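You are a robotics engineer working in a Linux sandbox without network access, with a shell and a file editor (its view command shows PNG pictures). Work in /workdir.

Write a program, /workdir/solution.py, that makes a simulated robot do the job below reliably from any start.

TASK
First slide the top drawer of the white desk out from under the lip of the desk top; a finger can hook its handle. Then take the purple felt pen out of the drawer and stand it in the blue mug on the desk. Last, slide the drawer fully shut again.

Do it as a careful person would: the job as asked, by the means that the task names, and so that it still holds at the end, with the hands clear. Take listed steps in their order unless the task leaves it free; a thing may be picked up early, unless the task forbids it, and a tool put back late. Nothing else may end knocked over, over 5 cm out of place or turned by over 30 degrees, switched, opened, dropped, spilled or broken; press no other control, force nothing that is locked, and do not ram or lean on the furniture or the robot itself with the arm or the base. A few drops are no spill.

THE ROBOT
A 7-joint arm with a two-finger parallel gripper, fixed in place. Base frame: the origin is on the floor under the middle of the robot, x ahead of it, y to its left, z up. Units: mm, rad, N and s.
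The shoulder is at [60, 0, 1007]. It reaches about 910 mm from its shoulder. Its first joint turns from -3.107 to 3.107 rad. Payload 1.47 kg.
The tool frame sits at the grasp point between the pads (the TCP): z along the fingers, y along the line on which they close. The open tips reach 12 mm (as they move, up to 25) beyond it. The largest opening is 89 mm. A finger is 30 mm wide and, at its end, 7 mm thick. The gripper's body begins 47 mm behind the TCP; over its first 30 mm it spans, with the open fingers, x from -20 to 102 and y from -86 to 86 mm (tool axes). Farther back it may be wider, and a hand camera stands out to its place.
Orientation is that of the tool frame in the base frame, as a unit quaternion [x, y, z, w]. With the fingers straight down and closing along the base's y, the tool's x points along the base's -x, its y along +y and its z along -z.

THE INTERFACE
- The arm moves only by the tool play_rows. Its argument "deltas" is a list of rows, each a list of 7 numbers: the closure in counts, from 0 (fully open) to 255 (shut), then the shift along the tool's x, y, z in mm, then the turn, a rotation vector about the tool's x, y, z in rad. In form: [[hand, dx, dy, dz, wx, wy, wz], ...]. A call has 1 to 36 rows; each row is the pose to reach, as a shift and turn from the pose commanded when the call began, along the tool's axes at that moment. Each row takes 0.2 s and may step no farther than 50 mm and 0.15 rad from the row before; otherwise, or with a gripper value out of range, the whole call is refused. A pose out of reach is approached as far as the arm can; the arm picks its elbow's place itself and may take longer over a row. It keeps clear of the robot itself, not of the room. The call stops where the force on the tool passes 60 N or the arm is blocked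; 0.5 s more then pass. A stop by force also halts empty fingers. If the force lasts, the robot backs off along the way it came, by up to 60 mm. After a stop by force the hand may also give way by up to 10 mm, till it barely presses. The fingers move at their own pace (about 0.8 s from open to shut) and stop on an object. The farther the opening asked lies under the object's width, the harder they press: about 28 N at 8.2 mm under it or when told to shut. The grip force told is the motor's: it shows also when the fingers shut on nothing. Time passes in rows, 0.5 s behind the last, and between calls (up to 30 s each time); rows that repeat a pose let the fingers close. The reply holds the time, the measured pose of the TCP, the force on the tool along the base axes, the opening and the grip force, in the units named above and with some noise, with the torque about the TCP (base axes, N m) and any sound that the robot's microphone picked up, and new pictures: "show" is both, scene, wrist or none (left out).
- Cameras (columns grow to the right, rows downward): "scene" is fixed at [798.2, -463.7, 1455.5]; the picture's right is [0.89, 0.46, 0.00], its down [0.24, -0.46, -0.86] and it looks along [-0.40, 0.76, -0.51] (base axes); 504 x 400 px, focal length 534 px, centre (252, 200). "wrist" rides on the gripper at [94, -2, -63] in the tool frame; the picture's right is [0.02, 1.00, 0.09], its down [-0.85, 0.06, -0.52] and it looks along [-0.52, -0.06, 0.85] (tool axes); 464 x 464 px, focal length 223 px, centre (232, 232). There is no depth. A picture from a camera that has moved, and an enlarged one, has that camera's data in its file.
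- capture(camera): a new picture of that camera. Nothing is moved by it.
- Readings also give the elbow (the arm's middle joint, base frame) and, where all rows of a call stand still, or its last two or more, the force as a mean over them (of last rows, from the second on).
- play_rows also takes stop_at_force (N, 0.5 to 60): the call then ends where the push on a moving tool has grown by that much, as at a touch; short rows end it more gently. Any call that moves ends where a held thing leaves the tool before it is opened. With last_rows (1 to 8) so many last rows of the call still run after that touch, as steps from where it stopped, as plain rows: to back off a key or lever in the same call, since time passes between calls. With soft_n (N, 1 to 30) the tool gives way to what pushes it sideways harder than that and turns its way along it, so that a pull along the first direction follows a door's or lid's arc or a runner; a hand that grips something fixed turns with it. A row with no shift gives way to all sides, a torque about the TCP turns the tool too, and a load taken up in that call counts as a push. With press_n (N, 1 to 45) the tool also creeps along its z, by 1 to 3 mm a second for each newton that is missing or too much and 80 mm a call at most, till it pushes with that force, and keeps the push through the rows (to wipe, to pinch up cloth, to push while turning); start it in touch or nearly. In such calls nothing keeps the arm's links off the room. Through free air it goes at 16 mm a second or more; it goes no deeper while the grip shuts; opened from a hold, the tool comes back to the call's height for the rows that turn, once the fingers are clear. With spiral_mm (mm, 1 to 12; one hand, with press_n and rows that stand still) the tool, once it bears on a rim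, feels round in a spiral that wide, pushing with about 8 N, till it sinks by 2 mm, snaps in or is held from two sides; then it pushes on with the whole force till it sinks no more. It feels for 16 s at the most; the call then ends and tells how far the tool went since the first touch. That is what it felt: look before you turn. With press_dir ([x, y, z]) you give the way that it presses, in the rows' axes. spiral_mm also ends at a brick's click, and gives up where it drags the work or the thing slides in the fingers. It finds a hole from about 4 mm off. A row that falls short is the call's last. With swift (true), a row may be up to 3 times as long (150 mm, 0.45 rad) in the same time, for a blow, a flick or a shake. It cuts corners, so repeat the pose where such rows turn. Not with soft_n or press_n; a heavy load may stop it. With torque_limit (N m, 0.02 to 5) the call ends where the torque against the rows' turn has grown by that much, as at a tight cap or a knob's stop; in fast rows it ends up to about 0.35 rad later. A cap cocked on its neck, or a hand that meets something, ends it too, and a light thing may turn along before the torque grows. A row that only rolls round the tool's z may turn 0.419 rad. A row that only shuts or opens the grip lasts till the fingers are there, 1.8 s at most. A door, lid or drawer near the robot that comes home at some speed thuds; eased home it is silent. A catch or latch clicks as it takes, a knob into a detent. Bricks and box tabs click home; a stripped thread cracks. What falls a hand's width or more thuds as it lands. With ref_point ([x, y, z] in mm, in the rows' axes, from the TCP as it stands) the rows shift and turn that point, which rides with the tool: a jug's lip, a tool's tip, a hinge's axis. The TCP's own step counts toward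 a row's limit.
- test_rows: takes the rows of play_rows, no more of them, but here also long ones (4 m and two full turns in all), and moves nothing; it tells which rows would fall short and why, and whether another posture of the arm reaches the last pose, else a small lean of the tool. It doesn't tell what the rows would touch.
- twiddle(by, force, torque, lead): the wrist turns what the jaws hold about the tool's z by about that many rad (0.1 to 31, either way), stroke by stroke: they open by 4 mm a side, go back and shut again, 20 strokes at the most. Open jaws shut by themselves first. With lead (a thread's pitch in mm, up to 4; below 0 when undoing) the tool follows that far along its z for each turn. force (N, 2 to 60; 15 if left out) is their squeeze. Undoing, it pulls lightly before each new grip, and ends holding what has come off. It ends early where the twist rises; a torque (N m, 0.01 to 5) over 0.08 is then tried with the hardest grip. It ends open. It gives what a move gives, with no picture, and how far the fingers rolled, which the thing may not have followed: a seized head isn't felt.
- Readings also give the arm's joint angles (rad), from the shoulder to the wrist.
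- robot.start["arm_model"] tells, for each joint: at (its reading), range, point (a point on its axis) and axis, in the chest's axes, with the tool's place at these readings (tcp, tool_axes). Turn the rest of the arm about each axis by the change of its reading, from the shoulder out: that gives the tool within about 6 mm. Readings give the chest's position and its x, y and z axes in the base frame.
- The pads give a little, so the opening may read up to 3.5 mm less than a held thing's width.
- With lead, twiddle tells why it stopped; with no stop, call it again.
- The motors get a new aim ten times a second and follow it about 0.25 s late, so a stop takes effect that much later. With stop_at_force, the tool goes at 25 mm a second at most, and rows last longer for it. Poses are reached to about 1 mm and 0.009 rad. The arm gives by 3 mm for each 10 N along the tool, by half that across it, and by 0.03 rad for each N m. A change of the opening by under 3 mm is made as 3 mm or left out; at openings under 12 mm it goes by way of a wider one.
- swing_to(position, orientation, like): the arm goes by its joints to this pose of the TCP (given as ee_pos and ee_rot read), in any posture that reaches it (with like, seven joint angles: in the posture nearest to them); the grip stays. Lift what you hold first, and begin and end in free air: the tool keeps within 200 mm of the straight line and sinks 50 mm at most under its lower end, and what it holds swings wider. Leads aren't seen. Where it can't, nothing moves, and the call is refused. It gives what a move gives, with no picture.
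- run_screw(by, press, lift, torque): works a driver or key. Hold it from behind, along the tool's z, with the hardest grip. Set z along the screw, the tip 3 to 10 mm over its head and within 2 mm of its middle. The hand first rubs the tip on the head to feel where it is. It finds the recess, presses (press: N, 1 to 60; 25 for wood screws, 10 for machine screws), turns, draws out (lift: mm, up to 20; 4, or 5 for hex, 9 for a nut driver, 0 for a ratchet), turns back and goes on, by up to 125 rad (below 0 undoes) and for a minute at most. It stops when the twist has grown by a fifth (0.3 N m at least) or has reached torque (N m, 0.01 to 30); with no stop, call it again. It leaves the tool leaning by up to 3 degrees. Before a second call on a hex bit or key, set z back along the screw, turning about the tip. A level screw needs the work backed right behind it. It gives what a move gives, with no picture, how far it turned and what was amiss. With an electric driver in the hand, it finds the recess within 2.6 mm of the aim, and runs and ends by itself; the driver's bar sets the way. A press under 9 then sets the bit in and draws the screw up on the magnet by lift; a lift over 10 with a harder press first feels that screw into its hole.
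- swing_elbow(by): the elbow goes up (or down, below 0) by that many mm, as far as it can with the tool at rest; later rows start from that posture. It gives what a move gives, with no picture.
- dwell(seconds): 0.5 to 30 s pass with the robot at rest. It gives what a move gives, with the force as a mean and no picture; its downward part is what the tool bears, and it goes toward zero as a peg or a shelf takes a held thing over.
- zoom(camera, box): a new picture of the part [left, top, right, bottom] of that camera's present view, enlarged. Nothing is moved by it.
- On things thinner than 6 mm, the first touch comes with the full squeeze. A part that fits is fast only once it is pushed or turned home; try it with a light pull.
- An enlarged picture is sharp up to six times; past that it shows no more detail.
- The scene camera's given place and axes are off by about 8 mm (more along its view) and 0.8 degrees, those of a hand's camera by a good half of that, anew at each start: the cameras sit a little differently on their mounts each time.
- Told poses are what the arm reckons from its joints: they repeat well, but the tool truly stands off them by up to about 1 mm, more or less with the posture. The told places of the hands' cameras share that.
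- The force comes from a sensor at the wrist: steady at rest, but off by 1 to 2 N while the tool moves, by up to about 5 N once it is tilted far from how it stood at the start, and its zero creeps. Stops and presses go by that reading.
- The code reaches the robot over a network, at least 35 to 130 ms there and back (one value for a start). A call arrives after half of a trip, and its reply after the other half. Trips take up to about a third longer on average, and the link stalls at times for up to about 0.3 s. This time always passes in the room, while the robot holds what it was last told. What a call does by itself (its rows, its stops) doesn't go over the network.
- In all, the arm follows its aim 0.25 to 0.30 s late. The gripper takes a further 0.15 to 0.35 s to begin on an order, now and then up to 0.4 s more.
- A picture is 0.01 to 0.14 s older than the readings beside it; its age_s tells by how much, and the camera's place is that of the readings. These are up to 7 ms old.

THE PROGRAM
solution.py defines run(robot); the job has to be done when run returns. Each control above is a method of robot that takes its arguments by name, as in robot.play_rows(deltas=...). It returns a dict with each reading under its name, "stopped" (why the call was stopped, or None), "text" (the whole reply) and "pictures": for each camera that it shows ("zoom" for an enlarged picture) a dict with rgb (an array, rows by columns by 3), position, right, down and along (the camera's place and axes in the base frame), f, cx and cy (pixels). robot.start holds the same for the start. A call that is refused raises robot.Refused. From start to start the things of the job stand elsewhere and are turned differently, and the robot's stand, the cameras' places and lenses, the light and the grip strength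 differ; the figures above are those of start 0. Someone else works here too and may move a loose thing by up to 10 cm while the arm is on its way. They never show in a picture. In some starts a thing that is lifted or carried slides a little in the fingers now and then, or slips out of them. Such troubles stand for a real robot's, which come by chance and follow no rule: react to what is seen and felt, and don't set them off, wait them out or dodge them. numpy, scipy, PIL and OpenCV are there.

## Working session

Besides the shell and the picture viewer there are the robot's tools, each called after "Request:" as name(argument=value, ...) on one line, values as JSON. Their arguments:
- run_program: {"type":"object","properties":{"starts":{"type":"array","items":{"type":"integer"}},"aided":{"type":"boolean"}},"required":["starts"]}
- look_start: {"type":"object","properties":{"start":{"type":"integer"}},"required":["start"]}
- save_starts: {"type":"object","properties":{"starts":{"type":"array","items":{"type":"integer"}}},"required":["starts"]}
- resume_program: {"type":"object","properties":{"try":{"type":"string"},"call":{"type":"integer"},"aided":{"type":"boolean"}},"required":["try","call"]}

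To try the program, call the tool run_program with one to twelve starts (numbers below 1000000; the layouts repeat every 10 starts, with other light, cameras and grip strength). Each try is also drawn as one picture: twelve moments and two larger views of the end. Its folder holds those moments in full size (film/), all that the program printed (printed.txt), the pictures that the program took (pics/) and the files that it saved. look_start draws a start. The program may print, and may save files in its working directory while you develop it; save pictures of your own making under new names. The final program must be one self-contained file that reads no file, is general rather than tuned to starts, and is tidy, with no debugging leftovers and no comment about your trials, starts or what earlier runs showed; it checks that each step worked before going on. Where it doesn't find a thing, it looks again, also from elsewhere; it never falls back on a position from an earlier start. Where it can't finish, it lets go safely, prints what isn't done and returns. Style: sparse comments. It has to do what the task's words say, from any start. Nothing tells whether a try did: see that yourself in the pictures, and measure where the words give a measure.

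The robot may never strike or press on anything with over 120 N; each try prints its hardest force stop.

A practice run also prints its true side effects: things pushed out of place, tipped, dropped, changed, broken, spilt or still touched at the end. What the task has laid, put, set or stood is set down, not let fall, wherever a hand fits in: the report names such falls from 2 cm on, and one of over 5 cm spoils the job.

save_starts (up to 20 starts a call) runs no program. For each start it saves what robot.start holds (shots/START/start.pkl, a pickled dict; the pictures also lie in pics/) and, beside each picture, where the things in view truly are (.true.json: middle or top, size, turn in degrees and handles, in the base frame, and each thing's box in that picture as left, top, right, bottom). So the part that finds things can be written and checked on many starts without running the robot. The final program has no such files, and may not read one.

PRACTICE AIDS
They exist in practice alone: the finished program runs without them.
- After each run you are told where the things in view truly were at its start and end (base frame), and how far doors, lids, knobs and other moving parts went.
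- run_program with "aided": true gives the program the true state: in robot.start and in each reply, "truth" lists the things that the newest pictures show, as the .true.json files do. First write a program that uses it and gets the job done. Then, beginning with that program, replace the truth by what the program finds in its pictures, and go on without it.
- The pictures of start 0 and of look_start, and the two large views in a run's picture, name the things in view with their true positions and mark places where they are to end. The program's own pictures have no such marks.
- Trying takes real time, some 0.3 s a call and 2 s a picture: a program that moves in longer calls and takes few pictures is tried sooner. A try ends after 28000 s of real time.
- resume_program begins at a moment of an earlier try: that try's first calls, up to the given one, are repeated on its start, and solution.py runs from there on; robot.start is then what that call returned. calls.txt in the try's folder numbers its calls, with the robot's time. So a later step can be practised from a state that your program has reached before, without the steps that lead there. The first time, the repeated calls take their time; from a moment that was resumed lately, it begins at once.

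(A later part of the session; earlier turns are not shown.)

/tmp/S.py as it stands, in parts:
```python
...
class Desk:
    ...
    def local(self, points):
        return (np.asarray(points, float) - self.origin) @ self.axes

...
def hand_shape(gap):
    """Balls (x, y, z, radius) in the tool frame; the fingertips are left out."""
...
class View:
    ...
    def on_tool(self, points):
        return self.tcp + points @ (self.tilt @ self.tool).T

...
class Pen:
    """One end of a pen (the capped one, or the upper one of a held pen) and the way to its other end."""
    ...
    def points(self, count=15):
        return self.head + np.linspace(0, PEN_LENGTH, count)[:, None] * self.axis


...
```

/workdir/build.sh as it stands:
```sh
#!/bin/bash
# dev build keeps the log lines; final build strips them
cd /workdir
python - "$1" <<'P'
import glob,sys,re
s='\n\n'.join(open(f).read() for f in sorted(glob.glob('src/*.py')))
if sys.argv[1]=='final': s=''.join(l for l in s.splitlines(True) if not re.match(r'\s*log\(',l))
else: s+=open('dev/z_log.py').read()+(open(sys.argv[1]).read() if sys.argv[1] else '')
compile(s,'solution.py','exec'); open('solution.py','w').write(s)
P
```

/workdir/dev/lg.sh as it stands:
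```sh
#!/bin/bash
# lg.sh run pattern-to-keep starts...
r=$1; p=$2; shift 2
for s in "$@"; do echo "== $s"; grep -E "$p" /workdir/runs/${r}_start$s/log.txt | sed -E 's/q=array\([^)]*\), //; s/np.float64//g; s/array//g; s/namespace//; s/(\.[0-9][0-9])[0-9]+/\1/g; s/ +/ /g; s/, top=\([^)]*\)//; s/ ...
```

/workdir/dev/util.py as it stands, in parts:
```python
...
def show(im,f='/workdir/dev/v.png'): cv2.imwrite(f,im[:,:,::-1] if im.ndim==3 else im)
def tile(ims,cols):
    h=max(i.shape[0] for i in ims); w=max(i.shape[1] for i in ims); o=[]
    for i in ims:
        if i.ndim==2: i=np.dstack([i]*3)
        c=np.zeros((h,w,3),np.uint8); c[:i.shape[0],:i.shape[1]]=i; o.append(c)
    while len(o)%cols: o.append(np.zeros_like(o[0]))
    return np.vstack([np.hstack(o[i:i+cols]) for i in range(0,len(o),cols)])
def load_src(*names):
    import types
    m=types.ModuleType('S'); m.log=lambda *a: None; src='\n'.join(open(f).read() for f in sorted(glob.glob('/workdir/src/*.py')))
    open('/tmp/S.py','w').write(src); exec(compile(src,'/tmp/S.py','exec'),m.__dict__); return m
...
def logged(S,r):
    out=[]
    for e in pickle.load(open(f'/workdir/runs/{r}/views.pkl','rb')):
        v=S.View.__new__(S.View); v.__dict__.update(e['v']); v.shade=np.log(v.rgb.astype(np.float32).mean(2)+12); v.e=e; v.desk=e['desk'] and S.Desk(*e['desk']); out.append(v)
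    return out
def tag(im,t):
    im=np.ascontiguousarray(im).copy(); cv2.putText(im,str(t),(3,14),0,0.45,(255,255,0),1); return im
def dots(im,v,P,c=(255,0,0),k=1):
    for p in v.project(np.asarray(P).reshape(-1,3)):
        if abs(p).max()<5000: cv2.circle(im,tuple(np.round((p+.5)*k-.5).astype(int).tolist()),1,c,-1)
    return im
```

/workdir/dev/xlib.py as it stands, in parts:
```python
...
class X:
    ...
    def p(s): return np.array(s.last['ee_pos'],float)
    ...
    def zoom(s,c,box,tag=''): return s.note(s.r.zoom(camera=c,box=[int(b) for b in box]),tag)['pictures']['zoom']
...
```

```bash
cd /workdir && python dev/brief.py '017_*'
```

```text
017_start129987 mug 647,584 8.1/3.8; desk z768.2 op0.1; seat T117; pull 370/3N; pen -82,-283 [0,7,12,0,-1]; again 1; fl 2.2; g 11.2; mug 647,582 7.0/4.5; down FT -0.1; shaft 10.0; measured -0.5
017_start13 mug 290,681 7.7/4.9; desk z749.3 op70.8; seat T116; pull 255/2N; pen -55,-190 [1,29,12,8,1]; again 2; fl 2.0; fl 1.8; g 11.7; mug 291,681 6.7/5.2; down FF -3.5; wall 6.7; shaft 10.0; measured -0.5
017_start271830 mug 718,345 7.6/6.0; desk z756.6 op-0.3; seat T116; pull 350/3N; pen -32,-68 [1,29,12,0,1]; again 2; fl 0.7; g 11.2; mug 719,345 6.1/6.0; down FT 1.3; wall 5.6; shaft 10.0; measured -0.5
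017_start312655 mug 763,416 7.7/1.8; desk z753.5 op36.0; seat T116; pull 368/7N; mug 764,414 7.7/2.6; mug 760,416 7.1/2.8; mug 762,412 8.1/5.0; pen 184,-201 [0,7,22,0,1]; again 1; fl 0.9; g 11.2; mug 762,411 7.0/5.7; down FT 4.0; wall 8.4; shaft 9.9; measured 0.0
017_start31413 mug 291,681 8.0/5.4; desk z750.3 op70.7; seat T116; pull 256/4N; pen -55,-189 [1,29,12,8,1]; again 2; fl 1.5; fl 1.0; g 11.6; mug 291,680 6.9/4.7; down FF -3.4; wall 8.8; shaft 10.0; measured 0.0
017_start4721 mug 660,409 8.1/6.0; desk z767.1 op45.9; seat T116; pull 370/2N; pen 77,-96 [1,29,12,0,1]; again 2; fl 1.1; g 11.2; mug 661,409 6.8/6.0; down FT 2.7; wall 6.1; shaft 9.9; measured -0.5
017_start503529 mug 570,-396 7.8/5.7; desk z760.4 op-0.5; seat T115; pull 336/12N; pen -3,-31 [0,29,12,-4,1]; again 2; fl 1.4; fl 1.1; g 11.3; mug 570,-397 7.5/5.9; down FT 3.0; wall 6.5; shaft 10.0; measured -2.0
017_start58302 mug 667,140 6.8/6.1; desk z756.1 op0.0; seat T116; pull 324/19N; pen 2,-243 [0,29,12,-4,1]; again 1; fl 1.3; fl 0.8; g 11.2; STOPPED stopped in row 3: the held thing left the tool; the commanded pose is now the measured one; shaft 2.0; shaft 3.3; pen -12,-257 [0,29,12,-8,1]; again 1; fl 0.9; fl 0.4; g 11.5; STOPPED stopped in row 3: the held thing left the tool; the commanded pose is now the measured one; shaft 0.6; shaft 0.3; pen -20,-275 [0,41,12,-8,1]; again 2; pen -20,-275 [0,41,12,-8,1]; again 2; pen -21,-275 [0,41,12,-8,1]; again 1; pen -20,-275 [0,41,12,-8,1]; again 2; pen -20,-275 [0,41,12,-8,1]; again 1; pen -20,-275 [0,41,12,-8,1]; again 2; se Failed("the pen could not be brought to the mug")<run_path>.Failed: the pen could not be brought to the mug; measured 0.0
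017_start66018 mug 808,-170 7.6/5.3; desk z756.1 op0.3; seat T117; pull 370/3N; pen 43,-167 [1,7,12,0,-1]; again 1; fl 1.6; g 11.1; mug 808,-171 7.3/5.3; down FT 0.2; shaft 10.0; SOUND heard: thud; measured -0.5
017_start7734 mug 836,-144 7.7/3.9; desk z763.7 op30.1; seat T117; pull 253/6N; pen -90,-69 [1,7,12,0,1]; again 1; fl 1.4; g 11.2; mug 833,-144 6.2/5.8; down FT 2.8; wall 5.5; shaft 10.0; measured -1.0
017_start846 mug 787,-426 8.4/4.2; desk z749.4 op51.1; seat T116; pull 287/7N; pen -17,-23 [1,18,0,-8,-1]; again 2; fl 2.0; fl 1.7; g 11.7; mug 786,-426 7.6/4.9; down FT -0.5; shaft 10.0; SOUND heard: thud; measured -0.5
017_start90413 mug 290,682 7.2/5.3; desk z749.8 op70.6; seat T117; pull 257/5N; pen -54,-189 [1,29,12,8,1]; again 1; fl 1.3; fl 0.5; g 11.5; mug 290,682 6.5/5.7; down FF -3.0; wall 7.4; shaft 10.0; measured -1.0
```

```bash
cd /workdir && dev/lg.sh 017 '^\[' 58302 | grep -v "share\|pull" | head -42; cat > dev/vs.py <<'E'
from util import *
S=load_src()
V=logged(S,sys.argv[1]); lo,hi=int(sys.argv[2]),int(sys.argv[3])
ims=[]
for v in V:
    if lo<=v.e['call']<=hi:
        im=tag(v.rgb,f"{v.e['call']} {[b for b in v.e['by'] if b not in ('looks','look','settled')][-1]}")
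        if v.e['held']: dots(im,v,v.on_tool(S.Pen(*v.e['held']).points(8)),(0,255,0))
        ims.append(im)
show(tile(ims[:16],4))
E
python dev/vs.py 017_start58302 40 112
```

```text
== 58302
[24] mug [666.9 140.5 756.1] 6.8 6.1
[24] desk [560.9 138.9 756.1] -48.8 0.0 [666.9 140.5 756.1]
[30] seat True [115.7 -5.7 -63.9] [ 0.7 -0.2 -0.7]
[47] pen [[ 1.5 -242.8 -230.5] [-127.8 -200.7 -230.5]] (option=([ 0, 29, 12, -4, 1]), aside=([52.7, -7.1, 63. ]), clear=(16.87))
[51] again [[-0.6 0.3 0. ] [-0.6 0.1 0. ]]
[56] cap [3.7 3.5 3.6 3.5 3.6 3.5 3.6 3.5 3.4] [61.9 63.2 64.1 64.3 64.3 64.2 64. 64.9 65.7]
[58] floor [-0.2 0. 1.3] 24.1 [0. 0.1 0.6]
[60] floor [ 0.2 -0.7 0.8] 15.1 [-0.1 0.3 0.5]
[61] gripped 11.2 [-0.1 0.3 0. ]
[62] view 0
[64] STOPPED stopped in row 3: the held thing left the tool; the commanded pose is now the measured one
[68] shaft 2.01
[71] shaft 3.27
[74] pen [[ -11.6 -257.1 -230.5] [-140.9 -214.9 -230.5]] (option=([ 0, 29, 12, -8, 1]), aside=([52.7, -7.1, 63. ]), clear=(6.52))
[78] again [[-0.6 -0. 0. ] [-1. -1.3 0. ]]
[83] cap [3.8 3.6 3.5 3.6 3.5 3.3 3.3 3.3 3.2] [60.7 60.6 62.1 61.6 62.3 62.1 63. 63.5 63.5]
[85] floor [ 0.1 -0.1 0.9] 24.1 [0. 0.2 0.9]
[87] floor [ 0.1 -0.1 0.4] 14.8 [-0.1 0. 0.5]
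[88] gripped 11.5 [-0.2 -0.1 0.4]
[89] view 0
[91] STOPPED stopped in row 3: the held thing left the tool; the commanded pose is now the measured one
[95] shaft 0.64
[98] shaft 0.28
[101] pen [[ -19.8 -275. -230.5] [-148.6 -231.4 -230.5]] (option=([ 0, 41, 12, -8, 1]), aside=([52.7, -7.1, 63. ]), clear=(4.37))
[105] again [[-0.4 -0.6 0. ] [-0.8 -1.6 0. ]]
[110] cap [3.5 3.4 3.4 3.4 3.5 3.3 3.3 3.3 3.3] [63.1 64.1 64.5 64. 63.3 64.9 65. 65.6 64.3]
[117] pen [[ -20.2 -275.1 -230.5] [-148.9 -231.3 -230.5]] (option=([ 0, 41, 12, -8, 1]), aside=([52.7, -7.1, 63. ]), clear=(4.41))
[120] again [[-0.4 -0.2 0. ] [-0.9 -1.6 0. ]]
[125] cap [3.5 3.6 3.5 3.5 3.4 3.3 3.4 3.2 3.1] [63.9 63.3 63.8 64.3 65.3 65.1 63.7 65.5 65.4]
[132] pen [[ -20.7 -275.1 -230.5] [-149.5 -231.4 -230.5]] (option=([ 0, 41, 12, -8, 1]), aside=([52.7, -7.1, 63. ]), clear=(4.33))
[135] again [[ 0.4 -0.1 0. ] [ 0.1 -1.1 0. ]]
[140] cap [3.5 3.6 3.5 3.6 3.4 3.3 3.1 3.3 3.3] [65.4 64.8 65.1 64.4 65.2 64.8 66. 65.7 64.8]
[147] pen [[ -20. -275.1 -230.5] [-148.8 -231.3 -230.5]] (option=([ 0, 41, 12, -8, 1]), aside=([52.7, -7.1, 63. ]), clear=(4.43))
[150] again [[-0.3 -0.3 0. ] [-0.9 -2.1 0. ]]
[155] cap [3.5 3.5 3.5 3.4 3.3 3.2 3.1 3.1 3.2] [64. 63.2 64.4 64.4 64. 66. 64.1 63.9 62.7]
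[162] pen [[ -20.1 -275. -230.5] [-149.1 -231.8 -230.5]] (option=([ 0, 41, 12, -8, 1]), aside=([52.7, -7.1, 63. ]), clear=(4.02))
[165] again [[-0.5 -0.3 0. ] [-0.7 -1.1 0. ]]
[170] cap [3.4 3.5 3.4 3.4 3.3 3.4 3.4 3.3 3.2] [64.2 64. 65.7 63.8 64.1 64.1 64.1 64.9 64.4]
[177] pen [[ -20. -275.1 -230.5] [-148.8 -231.5 -230.5]] (option=([ 0, 41, 12, -8, 1]), aside=([52.7, -7.1, 63. ]), clear=(4.25))
[180] again [[-0.2 -0.4 0. ] [-0.6 -1.9 0. ]]
[185] cap [3.4 3.3 3.4 3.2 3.3 3.3 3.1 3.2 3. ] [64. 63.8 65.3 64.8 64.1 64. 64.7 64.1 63.9]
```

View /workdir/dev/v.png

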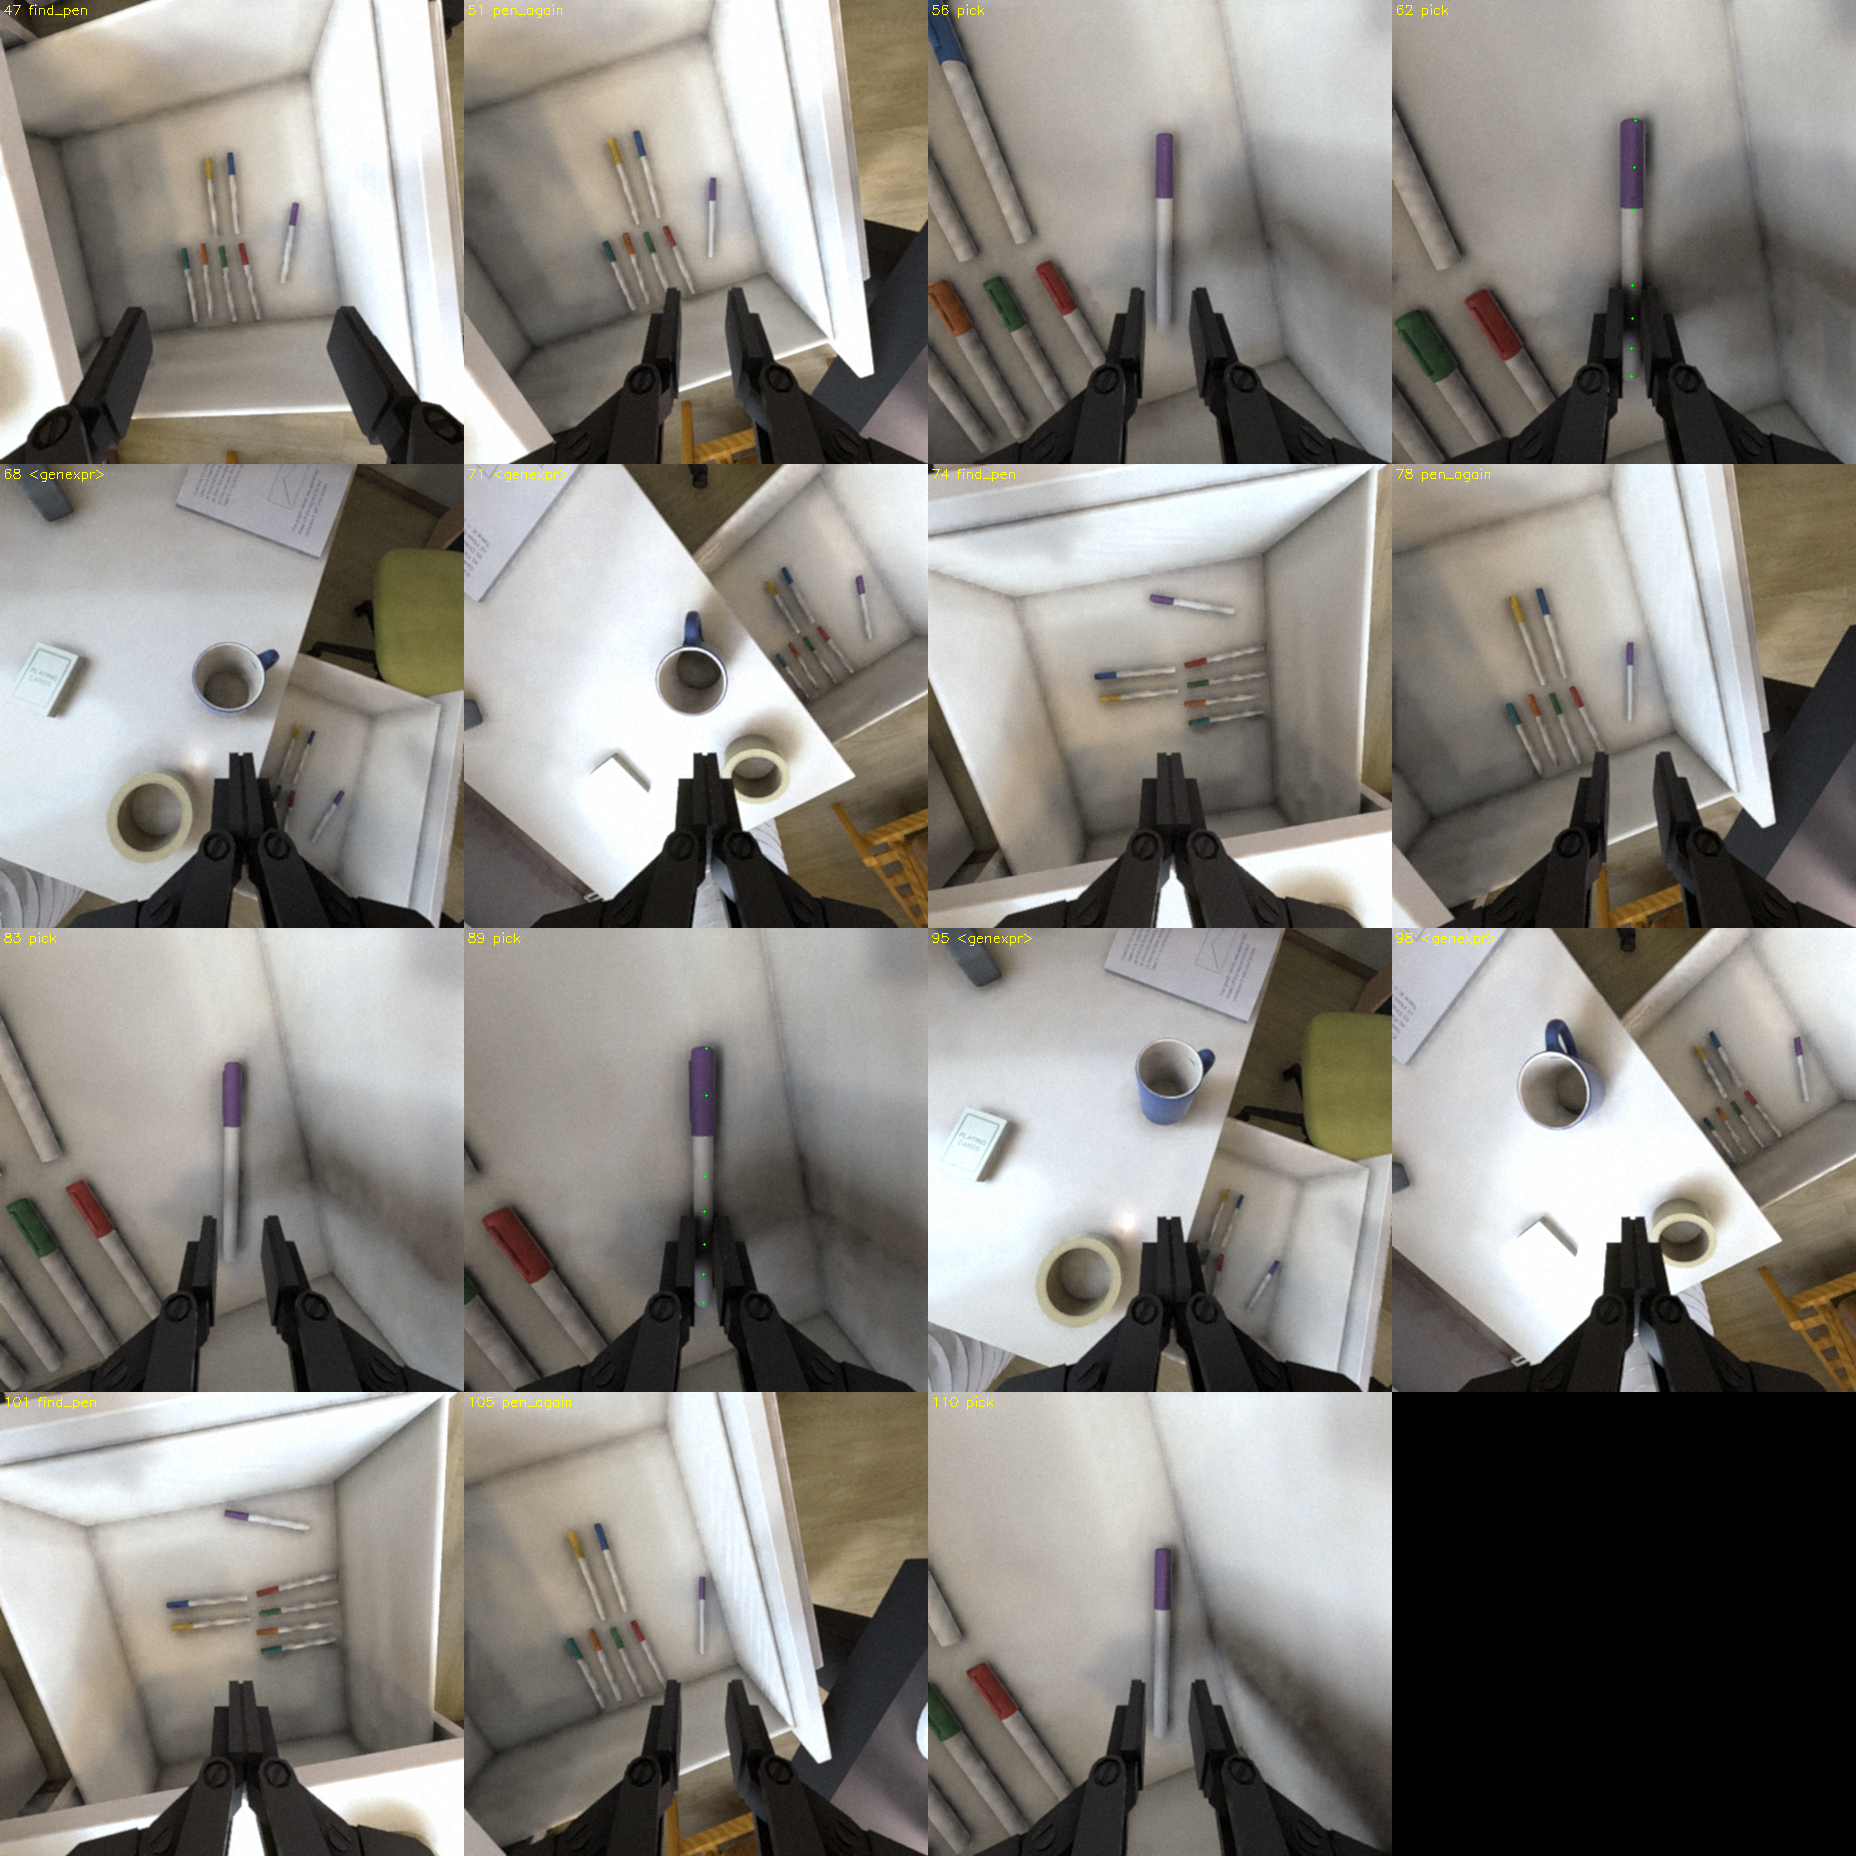

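```bash
cd /workdir && cat > solution.py <<'E'
import numpy as np
from scipy.spatial.transform import Rotation
np.set_printoptions(precision=2,suppress=True)
def run(robot):
    r=robot.play_rows(deltas=[[186,0,0,0,0,0,0]]*3)
    R=Rotation.from_quat(r['ee_rot']).as_matrix(); f0=np.array(r['ft_force']); t0=np.array(r['ft_torque']); z0=r['ee_pos'][2]
    print(f0,t0)
    for i in range(20):
        d=R.T@[0,0,-2.0]
        r=robot.play_rows(deltas=[[186,*d.tolist(),0,0,0]]*4)
        f=R.T@(r['ft_force']-f0); t=R.T@(r['ft_torque']-t0)
        print(round(r['ee_pos'][2]-z0,1),f,t,np.cross(f,t)/(f@f+1e-9)*1000)
        if np.linalg.norm(f)>14: break
    robot.zoom(camera="scene",box=[100,80,400,320])
E
```

```text
(no output)
```

Request:
resume_program(try="017_start58302", call=109)

```text
start 58302: the program ran to its end; ended at 206 s after 22 calls; force stops 0; side effects: desk drawer3 is still touched; picture: runs/018_start58302/film.png
truly, at the start (base frame, mm): top desk drawer middle [695.0, 257.0, 586.0], slid to 0.0 (shut 0.0, open 374.0); mug middle [667.0, 122.0, 804.0], turned -87.0 degrees
truly, at the end (base frame, mm): top desk drawer middle [456.0, 47.0, 586.0], slid to 318.0 (shut 0.0, open 374.0); felt pen middle [313.0, 34.0, 526.0], turned -67.0 degrees; mug middle [737.0, 67.0, 804.0], turned -86.0 degrees; felt pen middle [371.0, 130.0, 526.0], turned -45.0 degrees; felt pen middle [402.0, 156.0, 526.0], turned -50.0 degrees; felt pen middle [474.0, 16.0, 526.0], turned -54.0 degrees; felt pen middle [435.0, 173.0, 526.0], turned -52.0 degrees; felt pen middle [503.0, 41.0, 526.0], turned -52.0 degrees; felt pen middle [458.0, 197.0, 526.0], turned -49.0 degrees; packing tape roll middle [574.0, 292.0, 780.0], turned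 89.0 degrees
truly, parts that move: top desk drawer slides from 0 (shut) to 374 (open) mm: 0 at the start, 0 to 318 on the way, 318 at the end; middle desk drawer slides from 0 (shut) to 374 (open) mm: 0 at the start, 0 to 0 on the way, 0 at the end; left chair armrest slides from -30 (shut) to 30 (open) mm: -0.1 at the start, -0.1 to -0.1 on the way, -0.1 at the end
[5.2 1.8 2.1] [-0.1   0.41 -0.01]
-1.0 [-0.83  0.16 -1.71] [-0.07  0.04  0.09] [24.06 50.23 -6.97]
-3.0 [-0.96  0.52 -1.37] [-0.05  0.05  0.11] [39.81 57.33 -6.28]
-5.2 [-0.96  1.67 -0.37] [0.06 0.06 0.09] [ 47.3   17.93 -41.16]
-7.4 [-1.59  1.73 -0.6 ] [0.08 0.1  0.13] [ 47.54  25.98 -50.81]
-9.5 [-2.    1.47 -1.15] [0.02 0.11 0.16] [ 47.56  38.47 -33.75]
-10.7 [-2.05  1.34 -1.18] [0.01 0.13 0.13] [ 44.89  36.17 -37.04]
-13.0 [-1.34  1.53 -0.79] [0.05 0.1  0.1 ] [ 47.67  18.81 -44.64]
-15.3 [-1.73  1.68 -0.85] [0.06 0.1  0.13] [ 45.88  26.98 -39.92]
-17.5 [-2.27  1.66 -0.87] [0.05 0.12 0.15] [ 41.69  35.26 -41.9 ]
-19.2 [-2.27  2.   -1.02] [0.09 0.12 0.17] [ 45.81  29.19 -44.5 ]
-20.8 [-0.94  2.12 -0.3 ] [0.15 0.06 0.09] [ 39.66   7.87 -68.62]
-22.8 [-2.49  1.25 -1.08] [0.02 0.12 0.2 ] [ 41.91  53.02 -35.37]
-25.0 [-1.73  1.58 -1.07] [0.05 0.1  0.14] [ 49.93  28.34 -38.95]
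-27.3 [-1.48  1.26 -1.07] [0.04 0.09 0.12] [ 48.91  25.87 -37.53]
-29.1 [-1.01  1.44 -0.62] [0.05 0.07 0.08] [ 47.    15.61 -40.05]
-30.6 [-1.61  1.84 -0.7 ] [0.1  0.08 0.14] [ 48.46  23.32 -50.66]
-32.9 [-1.5   1.77 -0.58] [0.07 0.1  0.11] [ 45.33  22.63 -48.49]
-35.2 [-1.22  2.21 -0.25] [0.13 0.07 0.1 ] [ 37.74  14.34 -58.97]
-36.2 [-1.93  2.12 -0.41] [0.13 0.11 0.14] [ 40.44  25.45 -58.12]
-37.4 [-0.49  2.95 -4.01] [0.21 0.14 0.17] [ 42.22 -29.92 -27.16]
```

```bash
cd /workdir && ./build.sh; cat > /tmp/t.py <<'E'
import sys; sys.path.insert(0,'/workdir/dev')
from util import *
S=load_src(); np.set_printoptions(precision=2,suppress=True,linewidth=200)
v=[v for v in logged(S,'017_start58302') if v.e['call']==110][0]; D=v.desk; print(D.opening); D.opening=318
n=-D.inward@v.tool; d=D.local(v.tcp)[1]+318-27
print('wall normal (tool)',n,'dist',d, 'cam',(v.told_pos-v.tcp)@v.tool, v.tool.T@v.told_axes)
H=S.hand_shape(24); print(np.c_[H,d-H[:,:3]@n-H[:,3], D.local(v.tcp+H[:,:3]@v.tool.T)[:,2]])
for f,t in (([5.2,1.8,2.1],[-0.1,0.41,-0.01]),):
    f=np.array(f)@v.tool+[-1.7,1.7,-.85]; t=np.array(t)@v.tool+[.06,.1,.13]; p=np.cross(f,t)/(f@f)*1000; print(f,t,p+f*(d-p@n)/(f@n))
E
python /tmp/t.py; ls runs/018_start58302/pics; ls dev/*.png runs/00[1-6]*/pics/*zoom* 2>/dev/null | head -30
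```

```text
318.4940541641184
wall normal (tool) [0.28 0.94 0.2 ] dist 47.818007668031925 cam [ 89.82  -6.36 -66.02] [[ 0.01 -0.89 -0.45]
 [ 1.    0.    0.02]
 [-0.01 -0.45  0.89]]
[[  98.      0.    -74.     24.     11.47  -76.28]
 [  65.      0.   -102.     12.     38.25  -56.14]
 [ -40.      0.    -90.     23.     53.99  -89.82]
 [ -40.      0.   -114.     23.     58.81  -66.62]
 [   0.      0.   -130.     41.     32.92  -42.73]
 [   0.      0.   -160.     41.     38.95  -13.73]
 [   0.      0.   -190.     41.     44.97   15.28]
 [   0.      0.   -220.     41.     50.99   44.29]
 [   0.      0.   -255.     41.     58.02   78.13]
 [   0.    -30.    -64.     27.     61.85 -110.89]
 [   0.    -24.    -92.     33.     55.84  -82.95]
 [   0.    -16.   -125.     37.     50.95  -49.88]
 [   0.    -43.    -65.     13.     88.27 -111.8 ]
 [   0.    -20.    -30.66   15.     57.76 -141.68]
 [   0.     30.    -64.     27.      5.48 -102.21]
 [   0.     24.    -92.     33.     10.74  -76.01]
 [   0.     16.   -125.     37.     20.89  -45.26]
 [   0.     43.    -65.     13.      7.47  -99.37]
 [   0.     20.    -30.66   15.     20.18 -135.9 ]]
[-0.73 -3.43 -3.58] [-0.35  0.03  0.04] [  0.68  59.15 -39.53]
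157_zoom.json
157_zoom.png
dev/scene_a.png
dev/scene_b.png
dev/v.png
dev/v2.png
dev/wrist_a.png
dev/wrist_b.png
runs/002_start7/pics/001_zoom.json
runs/002_start7/pics/001_zoom.png
runs/002_start7/pics/007_zoom.json
runs/002_start7/pics/007_zoom.png
runs/002_start7/pics/010_zoom.json
runs/002_start7/pics/010_zoom.png
runs/002_start7/pics/011_zoom.json
runs/002_start7/pics/011_zoom.png
runs/002_start7/pics/014_zoom.json
runs/002_start7/pics/014_zoom.png
runs/002_start7/pics/015_zoom.json
runs/002_start7/pics/015_zoom.png
runs/003_start7/pics/004_zoom.json
runs/003_start7/pics/004_zoom.png
runs/003_start7/pics/007_zoom.json
runs/003_start7/pics/007_zoom.png
runs/003_start7/pics/010_zoom.json
runs/003_start7/pics/010_zoom.png
runs/003_start7/pics/011_zoom.json
runs/003_start7/pics/011_zoom.png
runs/003_start7/pics/015_zoom.json
runs/003_start7/pics/015_zoom.png
runs/003_start7/pics/016_zoom.json
runs/003_start7/pics/016_zoom.png
```

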